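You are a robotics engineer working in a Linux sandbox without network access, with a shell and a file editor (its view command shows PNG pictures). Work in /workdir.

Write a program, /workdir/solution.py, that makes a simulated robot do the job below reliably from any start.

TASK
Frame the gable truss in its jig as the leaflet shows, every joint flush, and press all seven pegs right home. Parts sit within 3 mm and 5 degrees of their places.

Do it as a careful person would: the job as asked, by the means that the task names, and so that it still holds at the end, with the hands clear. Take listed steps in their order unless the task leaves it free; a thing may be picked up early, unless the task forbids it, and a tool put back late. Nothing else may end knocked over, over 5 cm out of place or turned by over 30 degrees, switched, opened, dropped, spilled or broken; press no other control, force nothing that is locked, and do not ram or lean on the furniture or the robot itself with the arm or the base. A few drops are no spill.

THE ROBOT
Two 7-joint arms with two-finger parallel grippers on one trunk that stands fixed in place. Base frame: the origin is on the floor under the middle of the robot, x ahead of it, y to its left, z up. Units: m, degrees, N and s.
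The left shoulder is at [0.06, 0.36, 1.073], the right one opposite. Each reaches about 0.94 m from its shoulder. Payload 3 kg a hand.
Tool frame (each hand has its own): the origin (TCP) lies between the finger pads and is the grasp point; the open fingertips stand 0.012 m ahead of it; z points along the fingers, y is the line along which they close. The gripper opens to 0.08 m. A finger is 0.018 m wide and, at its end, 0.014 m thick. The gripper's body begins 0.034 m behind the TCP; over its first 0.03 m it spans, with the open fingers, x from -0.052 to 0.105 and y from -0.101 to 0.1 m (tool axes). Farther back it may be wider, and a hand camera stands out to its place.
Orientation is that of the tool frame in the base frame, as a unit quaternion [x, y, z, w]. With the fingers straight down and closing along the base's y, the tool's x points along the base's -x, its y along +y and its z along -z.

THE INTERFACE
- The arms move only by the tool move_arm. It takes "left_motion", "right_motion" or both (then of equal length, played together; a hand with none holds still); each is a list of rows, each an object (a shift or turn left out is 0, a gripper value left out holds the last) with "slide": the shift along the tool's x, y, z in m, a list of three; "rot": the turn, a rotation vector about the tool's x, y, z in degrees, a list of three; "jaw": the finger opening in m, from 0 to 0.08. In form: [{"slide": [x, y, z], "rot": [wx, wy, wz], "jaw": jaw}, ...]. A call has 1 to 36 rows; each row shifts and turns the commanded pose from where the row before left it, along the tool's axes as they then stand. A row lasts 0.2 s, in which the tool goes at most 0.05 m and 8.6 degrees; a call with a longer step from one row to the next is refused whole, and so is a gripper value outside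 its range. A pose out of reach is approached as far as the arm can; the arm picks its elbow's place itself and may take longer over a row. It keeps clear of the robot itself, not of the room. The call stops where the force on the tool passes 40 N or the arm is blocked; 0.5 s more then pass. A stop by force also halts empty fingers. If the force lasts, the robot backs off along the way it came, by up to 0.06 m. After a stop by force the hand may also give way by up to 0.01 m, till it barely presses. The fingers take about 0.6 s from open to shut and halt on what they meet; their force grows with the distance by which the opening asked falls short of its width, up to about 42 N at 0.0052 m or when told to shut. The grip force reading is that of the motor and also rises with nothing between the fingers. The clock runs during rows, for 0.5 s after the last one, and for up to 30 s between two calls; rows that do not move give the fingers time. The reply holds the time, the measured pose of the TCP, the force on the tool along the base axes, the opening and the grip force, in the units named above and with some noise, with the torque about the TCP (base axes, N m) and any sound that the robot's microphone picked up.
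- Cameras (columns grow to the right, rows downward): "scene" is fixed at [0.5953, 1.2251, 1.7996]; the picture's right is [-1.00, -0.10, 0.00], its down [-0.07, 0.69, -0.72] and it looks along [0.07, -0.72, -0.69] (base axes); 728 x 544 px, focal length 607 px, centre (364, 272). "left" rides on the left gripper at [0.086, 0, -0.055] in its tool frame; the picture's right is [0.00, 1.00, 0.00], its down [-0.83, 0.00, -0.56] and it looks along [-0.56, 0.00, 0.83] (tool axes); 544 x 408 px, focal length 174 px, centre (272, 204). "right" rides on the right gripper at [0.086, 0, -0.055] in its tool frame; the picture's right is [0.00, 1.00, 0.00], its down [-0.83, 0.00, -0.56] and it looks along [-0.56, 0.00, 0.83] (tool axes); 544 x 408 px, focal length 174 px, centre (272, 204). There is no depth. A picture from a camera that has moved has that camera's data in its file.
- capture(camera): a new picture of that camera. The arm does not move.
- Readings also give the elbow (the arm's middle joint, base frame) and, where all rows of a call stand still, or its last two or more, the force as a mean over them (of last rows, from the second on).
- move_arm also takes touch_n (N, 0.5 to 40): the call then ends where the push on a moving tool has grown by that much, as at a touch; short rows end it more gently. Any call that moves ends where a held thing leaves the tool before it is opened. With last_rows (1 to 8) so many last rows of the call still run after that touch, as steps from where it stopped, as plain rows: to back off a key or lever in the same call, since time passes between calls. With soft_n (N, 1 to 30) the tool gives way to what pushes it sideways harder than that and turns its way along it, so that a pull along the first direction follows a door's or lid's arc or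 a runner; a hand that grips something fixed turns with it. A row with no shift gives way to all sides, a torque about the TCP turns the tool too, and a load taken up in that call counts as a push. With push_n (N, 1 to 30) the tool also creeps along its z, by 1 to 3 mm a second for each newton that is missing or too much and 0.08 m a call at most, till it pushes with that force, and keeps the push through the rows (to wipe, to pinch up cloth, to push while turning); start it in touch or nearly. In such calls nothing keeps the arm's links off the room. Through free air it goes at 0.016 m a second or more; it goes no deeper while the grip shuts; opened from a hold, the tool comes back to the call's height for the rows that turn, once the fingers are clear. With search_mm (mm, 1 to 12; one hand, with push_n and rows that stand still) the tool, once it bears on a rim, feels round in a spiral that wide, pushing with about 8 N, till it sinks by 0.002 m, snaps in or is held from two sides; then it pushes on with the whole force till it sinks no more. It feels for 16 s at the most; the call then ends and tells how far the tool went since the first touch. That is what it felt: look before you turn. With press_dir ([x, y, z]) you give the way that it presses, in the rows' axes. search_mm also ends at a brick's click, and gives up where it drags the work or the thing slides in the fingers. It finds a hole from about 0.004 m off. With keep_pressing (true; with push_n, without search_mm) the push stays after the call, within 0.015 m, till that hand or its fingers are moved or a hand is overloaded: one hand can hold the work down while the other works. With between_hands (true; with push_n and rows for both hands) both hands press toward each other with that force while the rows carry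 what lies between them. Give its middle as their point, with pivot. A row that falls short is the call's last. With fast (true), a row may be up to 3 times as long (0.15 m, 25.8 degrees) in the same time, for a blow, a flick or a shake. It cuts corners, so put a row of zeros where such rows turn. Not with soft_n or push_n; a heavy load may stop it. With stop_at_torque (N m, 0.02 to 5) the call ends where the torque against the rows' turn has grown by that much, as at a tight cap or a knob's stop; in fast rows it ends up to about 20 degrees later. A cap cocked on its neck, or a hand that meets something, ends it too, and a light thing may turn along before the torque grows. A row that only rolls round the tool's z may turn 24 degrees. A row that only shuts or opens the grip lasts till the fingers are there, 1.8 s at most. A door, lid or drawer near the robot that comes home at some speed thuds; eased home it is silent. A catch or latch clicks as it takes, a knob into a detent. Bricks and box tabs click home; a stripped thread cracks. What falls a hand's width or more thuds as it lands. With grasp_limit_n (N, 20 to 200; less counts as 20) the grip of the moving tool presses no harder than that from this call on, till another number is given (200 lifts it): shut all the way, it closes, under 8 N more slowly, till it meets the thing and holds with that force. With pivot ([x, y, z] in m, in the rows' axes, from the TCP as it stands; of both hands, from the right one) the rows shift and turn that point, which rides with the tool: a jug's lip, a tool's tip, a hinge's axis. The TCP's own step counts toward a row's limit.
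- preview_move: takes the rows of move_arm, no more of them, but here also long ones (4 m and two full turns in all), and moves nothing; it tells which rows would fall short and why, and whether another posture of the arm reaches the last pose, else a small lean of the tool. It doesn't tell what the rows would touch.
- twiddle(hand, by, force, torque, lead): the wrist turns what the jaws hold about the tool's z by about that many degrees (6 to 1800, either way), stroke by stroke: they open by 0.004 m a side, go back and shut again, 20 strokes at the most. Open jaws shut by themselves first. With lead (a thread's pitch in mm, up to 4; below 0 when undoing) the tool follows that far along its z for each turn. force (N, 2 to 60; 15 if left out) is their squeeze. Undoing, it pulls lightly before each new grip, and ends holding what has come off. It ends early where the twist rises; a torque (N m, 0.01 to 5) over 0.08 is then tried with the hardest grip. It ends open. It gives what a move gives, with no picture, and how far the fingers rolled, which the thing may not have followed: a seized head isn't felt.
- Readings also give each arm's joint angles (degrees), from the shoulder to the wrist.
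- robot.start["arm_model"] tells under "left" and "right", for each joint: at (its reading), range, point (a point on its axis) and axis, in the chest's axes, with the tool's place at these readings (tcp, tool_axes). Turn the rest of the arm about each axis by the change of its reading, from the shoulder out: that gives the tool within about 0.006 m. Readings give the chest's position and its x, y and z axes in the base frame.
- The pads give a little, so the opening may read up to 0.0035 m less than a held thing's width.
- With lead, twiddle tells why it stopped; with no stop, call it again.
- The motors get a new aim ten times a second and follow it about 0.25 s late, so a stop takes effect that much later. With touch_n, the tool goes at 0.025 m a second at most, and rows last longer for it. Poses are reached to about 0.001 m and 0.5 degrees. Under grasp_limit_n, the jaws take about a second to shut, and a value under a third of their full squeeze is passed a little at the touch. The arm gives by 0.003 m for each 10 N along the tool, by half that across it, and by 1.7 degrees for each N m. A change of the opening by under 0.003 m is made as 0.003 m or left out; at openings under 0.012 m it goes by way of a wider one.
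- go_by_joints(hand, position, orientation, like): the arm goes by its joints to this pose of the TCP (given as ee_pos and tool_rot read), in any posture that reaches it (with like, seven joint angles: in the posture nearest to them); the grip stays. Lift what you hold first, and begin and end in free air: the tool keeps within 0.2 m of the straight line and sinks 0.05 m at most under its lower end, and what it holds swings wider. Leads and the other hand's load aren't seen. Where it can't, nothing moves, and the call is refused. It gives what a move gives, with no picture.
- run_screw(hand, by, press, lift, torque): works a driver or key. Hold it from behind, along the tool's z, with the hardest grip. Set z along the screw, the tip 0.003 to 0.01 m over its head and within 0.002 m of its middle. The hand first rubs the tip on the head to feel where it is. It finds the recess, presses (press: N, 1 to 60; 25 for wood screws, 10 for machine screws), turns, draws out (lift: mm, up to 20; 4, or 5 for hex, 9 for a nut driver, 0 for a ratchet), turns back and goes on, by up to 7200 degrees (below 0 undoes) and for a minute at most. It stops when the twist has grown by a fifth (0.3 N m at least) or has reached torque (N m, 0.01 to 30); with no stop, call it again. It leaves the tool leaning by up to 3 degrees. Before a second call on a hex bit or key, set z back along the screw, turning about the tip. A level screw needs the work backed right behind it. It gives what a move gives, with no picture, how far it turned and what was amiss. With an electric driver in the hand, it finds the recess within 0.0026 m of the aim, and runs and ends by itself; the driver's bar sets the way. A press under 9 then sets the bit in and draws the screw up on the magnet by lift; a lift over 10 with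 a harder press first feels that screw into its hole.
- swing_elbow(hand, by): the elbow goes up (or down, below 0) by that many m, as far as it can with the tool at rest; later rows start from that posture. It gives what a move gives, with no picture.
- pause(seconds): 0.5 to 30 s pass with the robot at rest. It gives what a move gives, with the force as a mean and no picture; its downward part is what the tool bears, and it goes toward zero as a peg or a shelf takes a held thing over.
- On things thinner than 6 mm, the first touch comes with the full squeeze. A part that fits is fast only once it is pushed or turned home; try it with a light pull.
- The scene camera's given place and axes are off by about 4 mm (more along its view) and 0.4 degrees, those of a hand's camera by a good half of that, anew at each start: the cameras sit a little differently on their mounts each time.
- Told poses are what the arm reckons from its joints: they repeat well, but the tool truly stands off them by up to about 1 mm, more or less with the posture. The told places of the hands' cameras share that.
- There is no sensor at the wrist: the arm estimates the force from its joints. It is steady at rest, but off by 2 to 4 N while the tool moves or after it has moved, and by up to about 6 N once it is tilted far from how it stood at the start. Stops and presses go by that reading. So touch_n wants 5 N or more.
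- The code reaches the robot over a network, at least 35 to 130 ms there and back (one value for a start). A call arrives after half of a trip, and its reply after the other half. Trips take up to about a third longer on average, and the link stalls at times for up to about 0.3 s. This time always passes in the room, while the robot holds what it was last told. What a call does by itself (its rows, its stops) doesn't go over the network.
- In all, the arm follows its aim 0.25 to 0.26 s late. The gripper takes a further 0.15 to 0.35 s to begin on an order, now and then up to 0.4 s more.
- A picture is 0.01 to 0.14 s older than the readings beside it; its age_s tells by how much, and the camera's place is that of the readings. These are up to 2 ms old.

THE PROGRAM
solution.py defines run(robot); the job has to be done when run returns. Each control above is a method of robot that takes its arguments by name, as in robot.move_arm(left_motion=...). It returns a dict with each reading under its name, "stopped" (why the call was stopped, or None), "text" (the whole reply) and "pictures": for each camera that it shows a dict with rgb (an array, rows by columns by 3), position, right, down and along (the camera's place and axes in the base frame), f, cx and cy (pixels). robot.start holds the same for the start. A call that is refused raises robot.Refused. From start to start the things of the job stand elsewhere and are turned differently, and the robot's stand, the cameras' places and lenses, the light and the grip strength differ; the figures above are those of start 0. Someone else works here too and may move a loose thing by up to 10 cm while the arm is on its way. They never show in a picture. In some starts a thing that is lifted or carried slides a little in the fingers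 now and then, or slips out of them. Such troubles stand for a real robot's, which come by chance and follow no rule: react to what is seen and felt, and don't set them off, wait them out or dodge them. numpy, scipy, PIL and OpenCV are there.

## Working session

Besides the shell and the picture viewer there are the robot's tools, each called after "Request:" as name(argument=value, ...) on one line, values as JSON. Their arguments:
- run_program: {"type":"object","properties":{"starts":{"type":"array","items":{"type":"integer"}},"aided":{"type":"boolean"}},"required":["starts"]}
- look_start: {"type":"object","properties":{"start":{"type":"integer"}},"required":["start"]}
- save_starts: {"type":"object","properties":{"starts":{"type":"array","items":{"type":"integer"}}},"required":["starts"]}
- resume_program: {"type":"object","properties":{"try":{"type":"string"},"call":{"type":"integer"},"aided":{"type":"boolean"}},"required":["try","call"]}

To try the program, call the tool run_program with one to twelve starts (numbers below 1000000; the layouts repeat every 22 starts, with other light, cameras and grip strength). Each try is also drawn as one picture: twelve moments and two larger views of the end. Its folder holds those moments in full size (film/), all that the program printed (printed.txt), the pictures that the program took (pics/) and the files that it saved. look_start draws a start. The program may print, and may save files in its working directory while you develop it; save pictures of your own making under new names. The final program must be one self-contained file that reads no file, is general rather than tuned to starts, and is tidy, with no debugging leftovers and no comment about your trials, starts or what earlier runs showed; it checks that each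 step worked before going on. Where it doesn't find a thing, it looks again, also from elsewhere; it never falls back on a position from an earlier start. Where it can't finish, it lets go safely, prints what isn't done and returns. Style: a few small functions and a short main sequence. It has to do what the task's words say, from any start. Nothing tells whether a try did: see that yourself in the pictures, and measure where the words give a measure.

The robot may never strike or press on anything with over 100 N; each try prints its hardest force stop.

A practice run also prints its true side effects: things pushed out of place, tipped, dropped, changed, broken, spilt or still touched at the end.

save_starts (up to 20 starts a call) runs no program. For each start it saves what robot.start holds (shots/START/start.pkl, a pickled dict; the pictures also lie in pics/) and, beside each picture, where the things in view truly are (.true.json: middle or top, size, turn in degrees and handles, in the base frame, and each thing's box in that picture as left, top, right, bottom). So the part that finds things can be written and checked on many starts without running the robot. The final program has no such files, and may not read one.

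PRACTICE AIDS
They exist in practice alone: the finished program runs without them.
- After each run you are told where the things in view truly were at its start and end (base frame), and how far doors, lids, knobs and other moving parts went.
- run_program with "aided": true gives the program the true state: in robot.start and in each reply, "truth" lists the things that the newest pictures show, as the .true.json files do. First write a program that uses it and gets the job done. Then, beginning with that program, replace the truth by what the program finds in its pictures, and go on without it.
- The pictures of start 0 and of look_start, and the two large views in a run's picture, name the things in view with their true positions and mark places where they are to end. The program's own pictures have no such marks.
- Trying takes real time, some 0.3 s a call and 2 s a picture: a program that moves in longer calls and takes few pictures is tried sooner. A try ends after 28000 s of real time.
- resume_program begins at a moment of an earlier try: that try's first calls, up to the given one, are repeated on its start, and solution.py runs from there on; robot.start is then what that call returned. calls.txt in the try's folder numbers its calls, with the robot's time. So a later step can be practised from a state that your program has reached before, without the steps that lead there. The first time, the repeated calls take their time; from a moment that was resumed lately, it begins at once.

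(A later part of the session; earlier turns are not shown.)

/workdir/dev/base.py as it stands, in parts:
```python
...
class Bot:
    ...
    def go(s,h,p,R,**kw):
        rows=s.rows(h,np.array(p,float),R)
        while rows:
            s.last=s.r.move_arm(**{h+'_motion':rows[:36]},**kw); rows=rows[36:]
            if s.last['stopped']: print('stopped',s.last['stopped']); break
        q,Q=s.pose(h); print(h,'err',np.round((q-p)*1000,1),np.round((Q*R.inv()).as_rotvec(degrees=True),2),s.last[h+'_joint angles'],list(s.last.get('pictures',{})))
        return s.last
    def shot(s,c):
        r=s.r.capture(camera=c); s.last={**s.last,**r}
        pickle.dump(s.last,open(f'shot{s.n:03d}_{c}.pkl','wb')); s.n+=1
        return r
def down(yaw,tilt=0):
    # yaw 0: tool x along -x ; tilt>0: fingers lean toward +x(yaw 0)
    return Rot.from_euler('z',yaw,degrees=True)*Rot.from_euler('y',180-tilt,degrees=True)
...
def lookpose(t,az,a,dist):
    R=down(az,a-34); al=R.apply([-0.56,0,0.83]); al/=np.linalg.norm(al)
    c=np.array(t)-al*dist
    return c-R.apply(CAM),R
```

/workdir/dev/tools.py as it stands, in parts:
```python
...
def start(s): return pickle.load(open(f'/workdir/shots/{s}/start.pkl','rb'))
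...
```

View /workdir/dev/v.png

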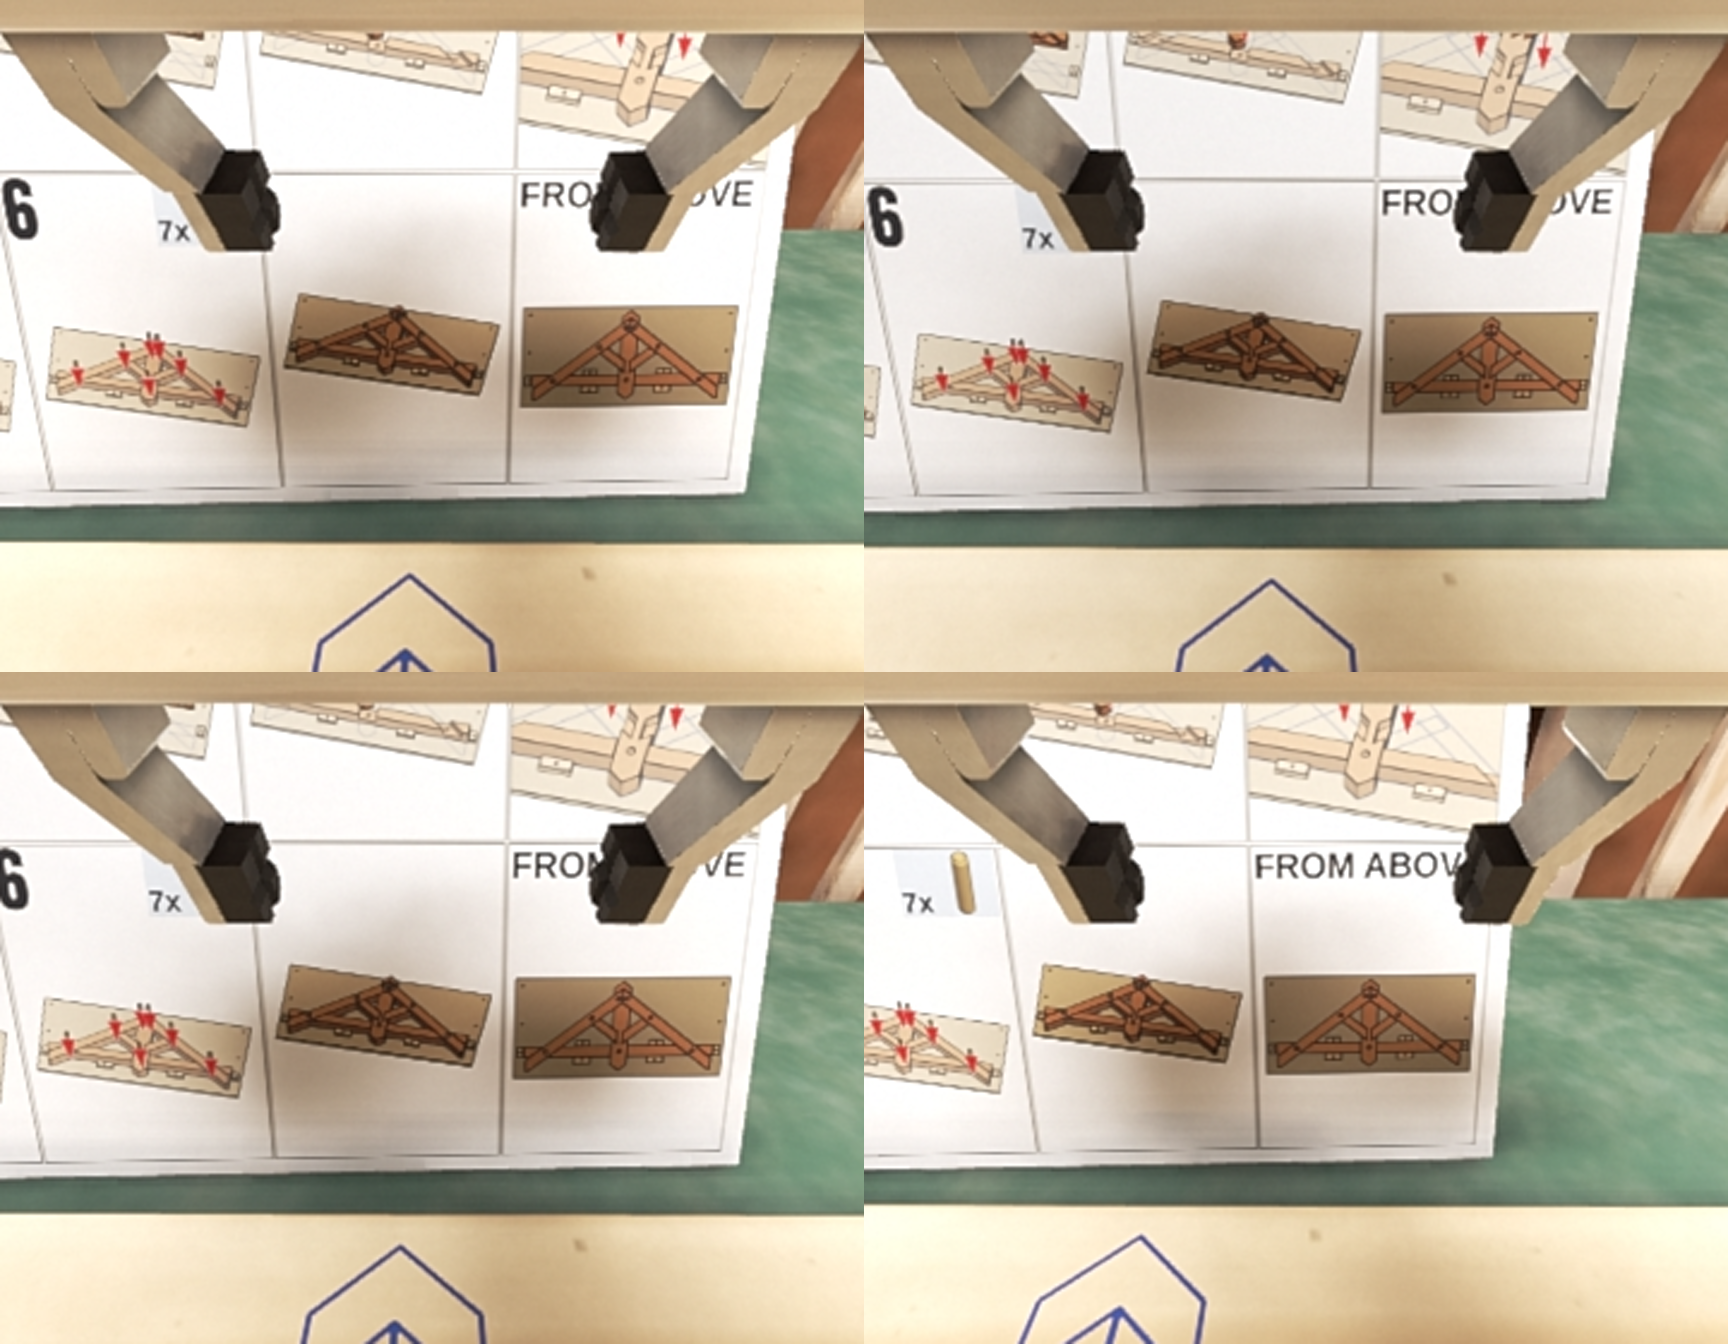

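```bash
cd /workdir/dev; ls; cat >> tools.py <<'E'
def shots(run):
    out=[]
    for f in sorted(glob.glob(f'/workdir/runs/{run}/shot*.pkl')):
        r=pickle.load(open(f,'rb')); h=f.split('_')[-1][:-4]; p=dict(r['pictures'][h]); p['hand']=h; p['r']=r
        out.append(p)
    return out
def grid(ims,n):
    H=max(i.shape[0] for i in ims); W=max(i.shape[1] for i in ims)
    ims=[cv2.copyMakeBorder(i,0,H-i.shape[0],0,W-i.shape[1],0) for i in ims]
    while len(ims)%n: ims.append(ims[0]*0)
    return np.vstack([np.hstack(ims[i:i+n]) for i in range(0,len(ims),n)])
E
python3 -c "
from tools import *
P=shots('005_start12')
ims=[cv2.resize(P[i]['rgb'][::-1,::-1,::-1],None,fx=1.5,fy=1.5,interpolation=cv2.INTER_CUBIC) for i in (6,8,16,18)]
cv2.imwrite('v.png',grid(ims,2))"
```

```text
base.py
sheet.py
sheet0.png
sheet1.png
sheet2.png
sheet3.png
tools.py
v.png
```

View /workdir/dev/v.png

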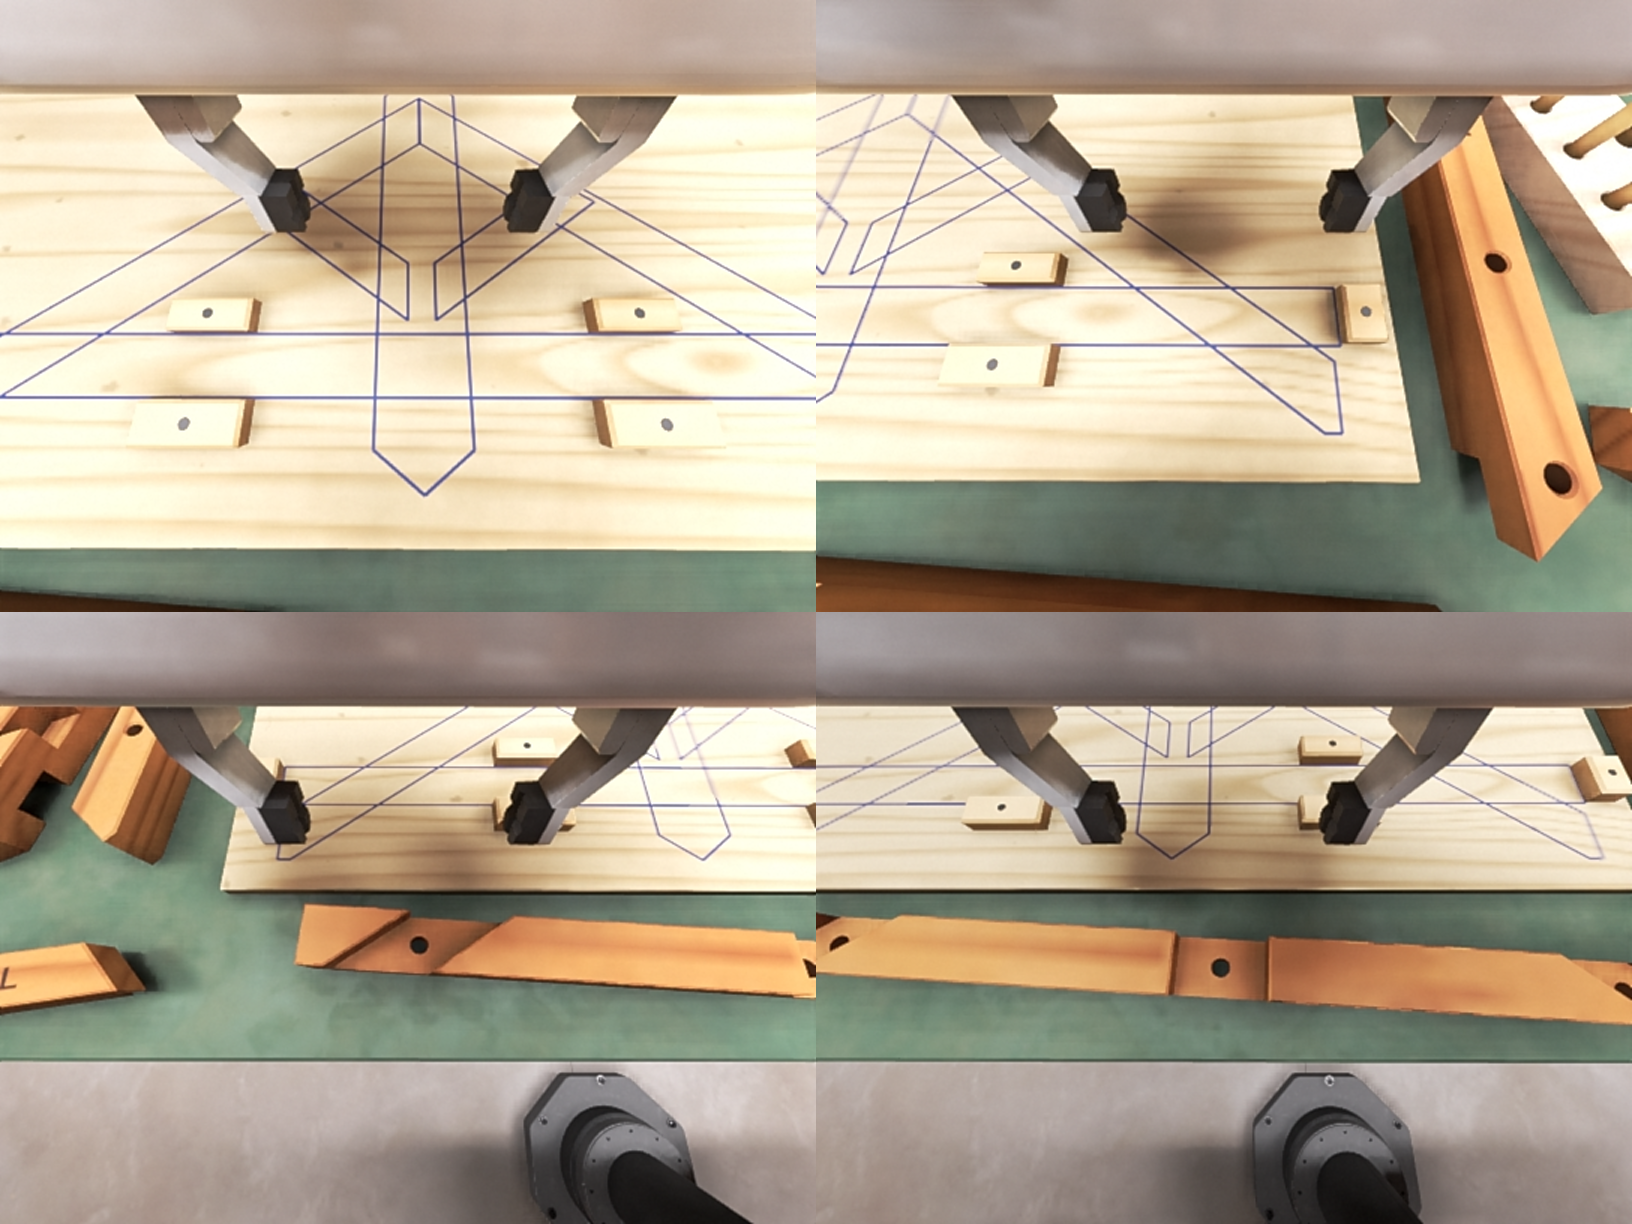

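```bash
cd /workdir/dev; cat > fitjig.py <<'E'
from tools import *
from scipy.optimize import least_squares
from scipy.ndimage import map_coordinates
np.set_printoptions(precision=3,suppress=True,linewidth=150)
P=shots('005_start12')
# nominal mount
A=[];B=[]
for p in P[:-1]:
    r=p['r'];h=p['hand'];R=Rot.from_quat(r[h+'_tool_rot'])
    A.append(R.inv().apply(p['position']-r[h+'_ee_pos'])); B.append(R.inv().apply(p['along']))
print('mount',np.mean(A,0)*1000,np.std(A,0)*1000,np.mean(B,0)*1000,np.std(B,0)*1000)
V=[P[i] for i in [0,1,4,5,6,7,8,9,10,11,12,13,14,15,16,17,18,19,20]]
g0=dict(tw=19,tl=335,kw=28.5,kb=-67.5,kbs=-46,kts=222.5,kt=243,r1=217.5,r2=170,rfy=330,rfx=-23,rbx=-69,rby=319,
        s1x=65,s1y=9,s2x=29,s3x=116,s3y=127,s4x=137.5,s4y=101)
K=list(g0)
def segs(g):
    g=dict(zip(K,g)); G=type('G',(),g)
    pl=[[(G.tw,0),(G.tw,G.tl)],[(-G.tw,G.tl),(-G.tw,0)],[(G.tw,G.tl),(-G.tw,G.tl)],[(G.kb,0),(G.kbs,G.kw),(G.kts,G.kw),(G.kt,0)],
        [(G.r1,0),(G.rfx,G.rfy),(G.rbx,G.rfy),(G.rbx,G.rby),(G.r2,0)],[(G.s1x,G.s1y),(G.s2x,G.s1y),(G.s3x,G.s3y),(G.s4x,G.s4y),(G.s1x,G.s1y)]]
    S=np.array([(a,b) for q in pl for a,b in zip(q,q[1:])],float)/1000
    return np.concatenate([S,S*[1,-1]])
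S0=segs(list(g0.values()))
idx=[];tt=[]
for i,(a,b) in enumerate(S0):
    n=max(1,int(np.linalg.norm(b-a)/0.004)); idx+=[i]*n; tt+=list((np.arange(n)+.5)/n)
idx=np.array(idx);tt=np.array(tt)[:,None]
nv=len(V)
def pr(x,k,d=0):
    S=segs(x[14:14+len(K)]); q=S[idx,0]*(1-tt-d)+S[idx,1]*(tt+d)
    X=Rot.from_euler('z',x[3],degrees=True).apply(np.c_[q,0*tt])+x[:3]/1000
    p=V[k]; C=np.array([p['right'],p['down'],p['along']])
    e=x[14+len(K):].reshape(-1,6)[k]
    c=(X-p['position']-e[:3]/1000)@C.T
    c=Rot.from_rotvec(x[7:10]+e[3:],degrees=True).apply(c-x[4:7]/1000)
    n=c[:,:2]/np.maximum(c[:,2:],.01); n=n*(1+x[11]*1e-3*(n**2).sum(1,keepdims=True))
    return n*(p['f']+x[10])+[p['cx']-.5+x[12],p['cy']-.5+x[13]]
x=np.r_[638,359,752,0,np.zeros(10),list(g0.values()),np.zeros(6*nv)]
def meas(x,k,w):
    uv=pr(x,k); t=pr(x,k,.01)-uv; t/=np.linalg.norm(t,axis=1,keepdims=True); n=t[:,::-1]*[1,-1]
    s=np.arange(-w-3,w+3.01,.25); q=uv[:,None]+s[None,:,None]*n[:,None]
    im=V[k]['rgb'].astype(float)
    L=map_coordinates(im[...,:2].mean(2),[q[...,1],q[...,0]],order=3); Bl=map_coordinates(im[...,2]/(im[...,0]+10),[q[...,1],q[...,0]],order=1)
    ridge=np.minimum(L[:,:-24],L[:,24:])-L[:,12:-12]
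    j=ridge.argmax(1); r=np.arange(len(j))
    ok=(ridge[r,j]>25)&(Bl[r,j+12]>np.maximum(Bl[r,j],Bl[r,j+24])+.03)&(uv[:,0]>8)&(uv[:,0]<536)&(uv[:,1]>8)&(uv[:,1]<335)&(abs(L[r,j]-L[r,j+24])<30)
    jj=j[:,None]+np.arange(25); W=np.linspace(L[r,j],L[r,j+24],25).T-L[r[:,None],jj]; W=np.maximum(W-.25*W.max(1,keepdims=True),0)+1e-9
    off=(W*s[jj]).sum(1)/W.sum(1)
    return ok,(uv+off[:,None]*n)[ok],n[ok]
for w in (9,5,3,1.5,1.5):
    M=[meas(x,k,w) for k in range(nv)]
    def res(x):
        e=x[14+len(K):].reshape(-1,6)
        return np.concatenate([((pr(x,k)[o]-m)*n).sum(1) for k,(o,m,n) in enumerate(M)]+[(e[:,:3]*.3).ravel(),(e[:,3:]*2).ravel()])
    r=least_squares(res,x,loss='cauchy',f_scale=w/5,max_nfev=12,x_scale='jac'); x=r.x
    print(w,len(r.fun),np.median(abs(r.fun)))
print('jig',x[:4],'mount',x[4:10],'f,k,c',x[10:14]); print({k:round(float(v),2) for k,v in zip(K,x[14:])}); print(x[14+len(K):].reshape(-1,6))
np.save('jigfit.npy',x)
E
time python3 fitjig.py
```

```text
mount [ 86.662  -0.322 -55.397] [1.02  0.632 0.566] [-562.141   -0.61   827.066] [0.71  0.996 0.488]
9 6709 4.2711103046421925
5 4960 3.427036906542269
3 3205 2.265942610010396
1.5 1746 1.5582870503259074
1.5 1746 1.5582870503259074
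jig [638. 359. 752.   0.] mount [0. 0. 0. 0. 0. 0.] f,k,c [0. 0. 0. 0.]
{'tw': 19.0, 'tl': 335.0, 'kw': 28.5, 'kb': -67.5, 'kbs': -46.0, 'kts': 222.5, 'kt': 243.0, 'r1': 217.5, 'r2': 170.0, 'rfy': 330.0, 'rfx': -23.0, 'rbx': -69.0, 'rby': 319.0, 's1x': 65.0, 's1y': 9.0, 's2x': 29.0, 's3x': 116.0, 's3y': 127.0, 's4x': 137.5, 's4y': 101.0}
[[0. 0. 0. 0. 0. 0.]
 [0. 0. 0. 0. 0. 0.]
 [0. 0. 0. 0. 0. 0.]
 [0. 0. 0. 0. 0. 0.]
 [0. 0. 0. 0. 0. 0.]
 [0. 0. 0. 0. 0. 0.]
 [0. 0. 0. 0. 0. 0.]
 [0. 0. 0. 0. 0. 0.]
 [0. 0. 0. 0. 0. 0.]
 [0. 0. 0. 0. 0. 0.]
 [0. 0. 0. 0. 0. 0.]
 [0. 0. 0. 0. 0. 0.]
 [0. 0. 0. 0. 0. 0.]
 [0. 0. 0. 0. 0. 0.]
 [0. 0. 0. 0. 0. 0.]
 [0. 0. 0. 0. 0. 0.]
 [0. 0. 0. 0. 0. 0.]
 [0. 0. 0. 0. 0. 0.]
 [0. 0. 0. 0. 0. 0.]]
real	0m6.328s
user	0m6.979s
sys	0m0.339s
```

```bash
cd /workdir/dev; cat >> tools.py <<'E'
def gn(res,x,scale,nprior=0,it=4,eps=1e-3):
    x=np.array(x,float)
    r=res(x); J=np.stack([(res(x+eps*e)-r)/eps for e in np.eye(len(x))],1); d=np.zeros(len(x))
    for _ in range(it):
        w=1/(1+((r+J@d)/scale)**2)
        if nprior: w[-nprior:]=1
        d=-np.linalg.solve(J.T@(J*w[:,None])+1e-6*np.eye(len(x)),J.T@(w*r))
    return x+d,r+J@d
E
python3 - <<'E'
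s=open('fitjig.py').read()
s=s.replace("""r=least_squares(res,x,loss='cauchy',f_scale=w/5,max_nfev=12,x_scale='jac'); x=r.x
    print(w,len(r.fun),np.median(abs(r.fun)))""","""x,r=gn(res,x,w/4,6*nv+len(K)+4,8)
    print(w,len(r),np.median(abs(r)))""")
s=s.replace("[(e[:,:3]*.3).ravel(),(e[:,3:]*2).ravel()]","[(e[:,:3]*(.3+100*(w>4))).ravel(),(e[:,3:]*(2+300*(w>4))).ravel(),(x[10:14+len(K)]-np.r_[0,0,0,0,list(g0.values())])*100*(w>6)]")
s=s.replace("(9,5,3,1.5,1.5)","(9,9,7,5,3,3,1.5,1.5)")
s=s.replace("print('mount',np.mean(A,0)*1000,np.std(A,0)*1000,np.mean(B,0)*1000,np.std(B,0)*1000)","for q in (slice(0,40),slice(40,60)): print('mount',np.mean(A[q],0)*1000,np.std(A[q],0)*1000,np.mean(B[q],0)*1000,np.std(B[q],0)*1000)")
open('fitjig.py','w').write(s)
E
time python3 fitjig.py
python3 - <<'E'
from tools import *
np.set_printoptions(precision=1,suppress=True,linewidth=150)
for s in (0,1,2,12,34):
  r=start(s)
  for h in ('left','right'):
    p=r['pictures'][h];R=Rot.from_quat(r[h+'_tool_rot'])
    print(s,h,R.inv().apply(p['position']-r[h+'_ee_pos'])*1000,R.inv().apply(p['along'])*1000,R.inv().apply(p['right'])*1000)
E
```

```text
mount [ 87.212  -0.3   -55.516] [0.42  0.694 0.597] [-562.064   -0.583  827.122] [0.688 0.971 0.474]
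mount [ 85.092  -0.387 -55.056] [0.431 0.397 0.247] [-562.36    -0.688  826.906] [0.729 1.062 0.492]
9 6733 0.3589751200781439
9 7266 0.3476761915153631
7 7238 0.3259192804305404
5 7228 0.1835678196414385
3 7218 0.04376832452111051
3 7242 0.04358689850394679
1.5 7237 0.040336061172886406
1.5 7247 0.04044408329945627
jig [641.547 349.282 753.54    0.016] mount [-0.684 -0.335 -3.047  0.266 -0.094  0.091] f,k,c [0.029 0.059 0.037 0.022]
{'tw': 19.13, 'tl': 334.2, 'kw': 28.51, 'kb': -69.09, 'kbs': -46.98, 'kts': 220.48, 'kt': 242.61, 'r1': 218.17, 'r2': 170.76, 'rfy': 329.73, 'rfx': -28.65, 'rbx': -69.0, 'rby': 319.7, 's1x': 67.91, 's1y': 9.04, 's2x': 27.97, 's3x': 116.56, 's3y': 127.15, 's4x': 136.47, 's4y': 100.48}
[[-0.367 -0.013  0.086 -0.     0.004 -0.029]
 [-0.084  0.051  0.577  0.011  0.019 -0.044]
 [ 0.268 -0.296 -0.547  0.096 -0.19  -0.092]
 [-0.246  0.09   0.424  0.06  -0.001 -0.   ]
 [-0.317 -0.104 -0.355 -0.015  0.014  0.014]
 [ 0.054  1.192 -0.092 -0.022 -0.104  0.038]
 [-0.617 -1.03   0.232  0.01   0.009 -0.074]
 [ 0.426  0.406 -0.136 -0.08   0.096 -0.119]
 [ 0.232 -0.147 -0.015 -0.046 -0.037 -0.015]
 [ 0.014  0.473  0.147  0.041  0.036  0.121]
 [ 0.177  0.026  0.302 -0.024  0.097  0.138]
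 [-0.199  0.089  0.21  -0.099  0.005  0.042]
 [-0.289  0.289 -0.389 -0.019  0.074  0.021]
 [ 0.085 -0.066 -0.17   0.017  0.041 -0.004]
 [-0.079 -0.149 -0.491 -0.026 -0.004  0.013]
 [ 0.159 -0.063 -0.095  0.024  0.021 -0.001]
 [ 0.058 -0.315 -0.152  0.032 -0.063 -0.005]
 [ 0.703  0.101  0.078  0.034 -0.011  0.028]
 [ 0.02  -0.534  0.387  0.005 -0.005 -0.033]]
0 left [ 85.2   1.4 -55.3] [-561.1    0.3  827.8] [   1.1 1000.     0.4]
0 right [ 86.4   0.1 -55. ] [-561.5    0.9  827.5] [   0.4 1000.    -0.9]
1 left [ 84.8   1.3 -55.1] [-563.2   -0.1  826.3] [  -1.5 1000.    -1. ]
1 right [ 86.4   0.  -54.9] [-563.1    0.   826.4] [  -0.3 1000.    -0.3]
2 left [ 83.8   0.8 -55.6] [-560.5   -0.6  828.2] [  -1.1 1000.     0. ]
2 right [ 86.5   0.8 -55. ] [-561.2   -1.6  827.7] [  -2.6 1000.     0.2]
12 left [ 87.4  -0.9 -55.4] [-562.6    0.2  826.8] [   1.6 1000.     0.8]
12 right [ 85.1  -0.5 -55.3] [-561.9   -0.5  827.2] [   0.2 1000.     0.8]
34 left [ 84.8  -1.4 -55.3] [-562.6    0.3  826.7] [   0.  1000.    -0.5]
34 right [ 85.5   0.4 -54.8] [-563.1    0.4  826.4] [   0.4 1000.    -0.2]
real	0m8.569s
user	0m9.766s
sys	0m0.131s
```

```bash
cd /workdir; cat >> dev/base.py <<'E'
def wrist(h,p,R):
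    S=np.array([0.06,0.36 if h=='left' else -0.36,1.073]); z=R.apply([0,0,1]); d=p-0.207*z-S
    e=d-z*(d@z); e/=np.linalg.norm(e)
    return np.linalg.norm(d-0.088*e)
E
cp dev/base.py solution.py; cat >> solution.py <<'E'
L='left';R='right'
VIEWS=[(L,[0.70,0.18,0.75],-60,30,0.2),(L,[0.70,0.18,0.75],0,25,0.3),(L,[0.70,0.25,0.75],60,34,0.2),(L,[0.68,0.18,0.75],0,20,0.15),
 # strut 4..7
 (L,[0.50,0.635,0.778],0,10,0.14),(L,[0.479,0.635,0.77],90,34,0.15),(L,[0.479,0.635,0.77],0,38,0.14),(L,[0.479,0.635,0.77],-80,34,0.15),
 # 8..10 king post from above
 (L,[0.61,0.755,0.778],0,15,0.14),(L,[0.71,0.74,0.778],0,25,0.14),(L,[0.78,0.73,0.778],10,36,0.14),
 # 11..14 from the right side
 (L,[0.76,0.73,0.778],80,40,0.15),(L,[0.62,0.755,0.778],80,40,0.15),(L,[0.60,0.62,0.76],85,58,0.19),(L,[0.80,0.60,0.76],65,58,0.19),
 # 15..19 from the left side
 (L,[0.70,0.61,0.778],0,22,0.16),(L,[0.70,0.62,0.77],-70,45,0.16),(L,[0.59,0.63,0.77],-90,45,0.16),(L,[0.61,0.72,0.77],-80,34,0.17),(L,[0.72,0.68,0.77],-50,45,0.2),
 # 20.. right hand
 (R,[0.50,-0.334,0.778],0,10,0.14),(R,[0.72,-0.41,0.803],0,18,0.15),(R,[0.72,-0.40,0.785],-30,55,0.16),(R,[0.747,-0.42,0.79],55,45,0.16),
 (R,[0.80,-0.28,0.76],-60,58,0.19),(R,[0.63,-0.28,0.76],-85,55,0.19)]
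def run(robot):
    b=Bot(robot)
    for i,(h,t,az,a,d) in enumerate(VIEWS):
        if i==20: b.go(L,[0.5,0.6,1.05],down(0))
        b.go(h,*lookpose(t,az,a,d))
        if i in (2,11):
            for k in range(10):
                r=robot.capture(camera=h); p=r['pictures'][h]; print(p['position'],p['right'],p['age_s'])
                pickle.dump(r,open(f'seq{i}_{k}.pkl','wb'))
        b.last=robot.pause(seconds=2.0); b.shot(h)
if __name__=='__main__':
    print([round(float(wrist(v[0],*lookpose(*v[1:]))),2) for v in VIEWS])
E
python3 solution.py; sed -i '/__main__/,$d' solution.py
```

```text
[0.57, 0.57, 0.55, 0.63, 0.54, 0.42, 0.41, 0.41, 0.67, 0.71, 0.72, 0.69, 0.58, 0.46, 0.6, 0.65, 0.61, 0.54, 0.57, 0.63, 0.48, 0.66, 0.49, 0.58, 0.61, 0.51]
```

Request:
run_program(starts=[19], aided=true)

```text
start 19: the program ran to its end; ended at 131 s after 99 calls; force stops 0; side effects: none; picture: runs/006_start19/film.png
truly, at the start (base frame, m): tie beam middle [0.494, 0.178, 0.759], turned -90.0 degrees; king post middle [0.719, 0.737, 0.759], turned 169.0 degrees; left strut middle [0.479, 0.635, 0.759], turned -93.0 degrees; right strut middle [0.482, -0.334, 0.759], turned -76.0 degrees; left rafter middle [0.748, 0.612, 0.759], turned -6.0 degrees; right rafter middle [0.776, -0.282, 0.759], turned 3.0 degrees; oak peg middle [0.705, -0.366, 0.775], turned -124.0 degrees; oak peg middle [0.741, -0.39, 0.775], turned -124.0 degrees; oak peg middle [0.776, -0.414, 0.775], turned -124.0 degrees; oak peg middle [0.812, -0.438, 0.775], turned -124.0 degrees; oak peg middle [0.681, -0.401, 0.775], turned -124.0 degrees; oak peg middle [0.717, -0.425, 0.775], turned -124.0 degrees; oak peg middle [0.753, -0.449, 0.775], turned -124.0 degrees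; peg block middle [0.747, -0.42, 0.754], turned -124.0 degrees
truly, at the end (base frame, m): tie beam middle [0.494, 0.178, 0.759], turned -90.0 degrees; king post middle [0.719, 0.737, 0.759], turned 169.0 degrees; left strut middle [0.479, 0.635, 0.759], turned -93.0 degrees; right strut middle [0.482, -0.334, 0.759], turned -76.0 degrees; left rafter middle [0.748, 0.612, 0.759], turned -6.0 degrees; right rafter middle [0.776, -0.282, 0.759], turned 3.0 degrees; oak peg middle [0.705, -0.366, 0.775], turned -124.0 degrees; oak peg middle [0.741, -0.39, 0.775], turned -124.0 degrees; oak peg middle [0.812, -0.438, 0.775], turned -124.0 degrees; oak peg middle [0.681, -0.401, 0.775], turned -124.0 degrees; oak peg middle [0.717, -0.425, 0.775], turned -124.0 degrees; oak peg middle [0.753, -0.449, 0.775], turned -124.0 degrees; peg block middle [0.747, -0.42, 0.754], turned -124.0 degrees
[ 0.2 -0.5  0.1] [ 0.24  0.22 -0.34] [-28.7, 17.3, -3.8, 138.6, 8.3, 21.1, -40.3] []
left err [-0.3  0.3 -1. ] [-0.15 -0.18 -0.02] [-41.9, 16.5, 8.2, 137.3, -4.6, 26.4, -110.0] []
left err [ 1.  -1.1  0.9] [-0.11  0.    0.02] [-24.9, 54.4, -10.3, 68.7, -1.6, 73.5, -31.5] []
left err [-0.4  0.3  1.2] [0.35 0.06 0.09] [-25.3, 66.1, -7.1, 46.8, 2.0, 75.0, -29.1] []
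left err [-1.7 -0.9  0.9] [-0.29  0.02 -0.36] [-25.8, 78.5, -5.5, 25.4, 6.4, 74.5, -18.8] []
left err [ 2.1  1.3 -0.1] [0.36 0.16 0.18] [-17.5, 60.6, -15.5, 59.4, 9.7, 57.7, 50.3] []
[0.7437 0.6357 0.8927] [-0.9851  0.1718  0.0022] 0.045
[0.7437 0.6357 0.8927] [-0.985   0.1722  0.0023] 0.038
[0.7436 0.6358 0.8928] [-0.985   0.1725  0.0024] 0.041
[0.7436 0.6357 0.8928] [-0.9849  0.1727  0.0024] 0.045
[0.7436 0.6357 0.8928] [-0.9849  0.1728  0.0024] 0.038
[0.7436 0.6358 0.8928] [-0.9849  0.1729  0.0024] 0.031
[0.7436 0.6358 0.8928] [-0.9849  0.173   0.0025] 0.025
[0.7436 0.6358 0.8928] [-0.9849  0.173   0.0025] 0.028
[0.7436 0.6358 0.8927] [-0.9849  0.1731  0.0025] 0.021
[0.7436 0.6358 0.8927] [-0.9849  0.1731  0.0025] 0.025
left err [-1.1 -1.9 -1.1] [-0.17 -0.27 -0.01] [-18.5, 38.7, -17.2, 100.3, 10.4, 38.5, 40.3] []
left err [0.2 1.1 0. ] [-0.14  0.03  0.2 ] [24.3, 30.3, -41.1, 128.5, -9.7, 21.0, 82.5] []
left err [ 0.6 -0.3  0. ] [0.01 0.03 0.11] [8.7, 47.4, -24.7, 92.4, -4.9, 30.1, 62.5] []
left err [-0.1 -1.5  0.8] [-0.11 -0.07  0.01] [-19.8, 47.7, -0.1, 76.7, -4.2, 66.9, -17.8] []
left err [ 0.  -0.5 -0.5] [ 0.13  0.39 -0.06] [-42.1, 43.6, 19.7, 91.4, -3.9, 48.5, -94.8] []
left err [-0.6  2.  -0.7] [-0.11 -0.43 -0.28] [-53.8, 32.8, 24.4, 111.0, -4.9, 44.4, -119.1] []
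left err [0.9 0.9 0.7] [-0.16 -0.01 -0.02] [-47.7, 36.3, 15.3, 100.8, -12.6, 44.6, -106.3] []
left err [-1.1  0.6 -0.8] [0.07 0.09 0.32] [-43.8, 44.1, 15.4, 85.3, 0.1, 50.2, -82.5] []
left err [ 0.3  0.2 -1.1] [ 0.   -0.34 -0.34] [-38.6, -6.6, 9.7, 129.7, 1.6, 56.5, -30.1] []
right err [ 0.5 -1.   0.5] [-0.27 -0.1  -0.18] [-4.4, 22.8, 7.1, 124.3, -2.1, 57.0, 4.6] []
right err [-0.   1.6  0. ] [ 0.02 -0.02  0.11] [-6.5, 46.9, 3.8, 75.7, -4.0, 73.5, -2.0] []
right err [-0.2 -0.4  0.7] [ 0.19  0.07 -0.14] [12.3, 28.5, -14.7, 121.4, -14.9, 13.2, 44.5] []
right err [0.2 0.2 0.1] [-0.3  -0.29  0.25] [-34.4, 39.7, 29.6, 100.9, -13.4, 39.2, -56.8] []
right err [ 0.6 -0.4  1. ] [ 0.36 -0.08 -0.05] [30.1, 46.0, -19.4, 90.0, -14.1, 41.0, 87.5] []
right err [-0.   0.6 -0.1] [-0.2  -0.06  0.04] [42.4, 29.7, -25.5, 116.8, -12.3, 42.0, 113.9] []
```

```bash
cd /workdir/dev; sed -n 3,13p ../runs/006_start19/printed.txt; sed -n 1,22p ../runs/006_start19/calls.txt | tr '\n' ';'; python3 -c "
from tools import *
P=shots('006_start19')
print(P[2]['position'],P[2]['right'],P[11]['position'],P[11]['right'])
def c(i,f=2.4): return cv2.resize(P[i]['rgb'][::-1,::-1,::-1][100:340,100:444],None,fx=f,fy=f,interpolation=cv2.INTER_CUBIC)
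cv2.imwrite('v.png',grid([c(i) for i in (4,6,8,9,11,12)],2))
cv2.imwrite('v2.png',grid([c(i) for i in (13,14,16,21,22,24)],2))"
```

```text
left err [ 0.3 -0.1 -0.3] [-0.2  -0.11  0.41] [21.0, 32.0, -9.8, 106.7, 7.9, 41.9, 67.3] []
[0.6432 0.1527 0.9157] [-0.8696  0.4937 -0.0037] 0.028
[0.6431 0.1527 0.9158] [-0.8693  0.4942 -0.0036] 0.031
[0.6431 0.1527 0.9157] [-0.8692  0.4946 -0.0035] 0.024
[0.6431 0.1526 0.9157] [-0.869   0.4948 -0.0035] 0.018
[0.643  0.1527 0.9157] [-0.8689  0.495  -0.0035] 0.021
[0.643  0.1527 0.9157] [-0.8688  0.4952 -0.0034] 0.034
[0.643  0.1527 0.9157] [-0.8687  0.4953 -0.0034] 0.028
[0.643  0.1527 0.9157] [-0.8687  0.4954 -0.0034] 0.021
[0.643  0.1527 0.9157] [-0.8687  0.4954 -0.0034] 0.024
[0.643  0.1527 0.9158] [-0.8687  0.4955 -0.0034] 0.017
1 2.3 s move_arm;2 4.8 s pause;3 4.9 s capture;4 7.1 s move_arm;5 9.6 s pause;6 9.7 s capture;7 12.0 s move_arm;8 12.1 s capture;9 12.1 s capture;10 12.2 s capture;11 12.2 s capture;12 12.3 s capture;13 12.4 s capture;14 12.5 s capture;15 12.5 s capture;16 12.6 s capture;17 12.7 s capture;18 15.2 s pause;19 15.3 s capture;20 17.4 s move_arm;21 20.0 s pause;22 20.1 s capture;[0.643  0.1527 0.9157] [-0.8686  0.4955 -0.0033] [0.7436 0.6358 0.8927] [-0.9849  0.1731  0.0025]
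```

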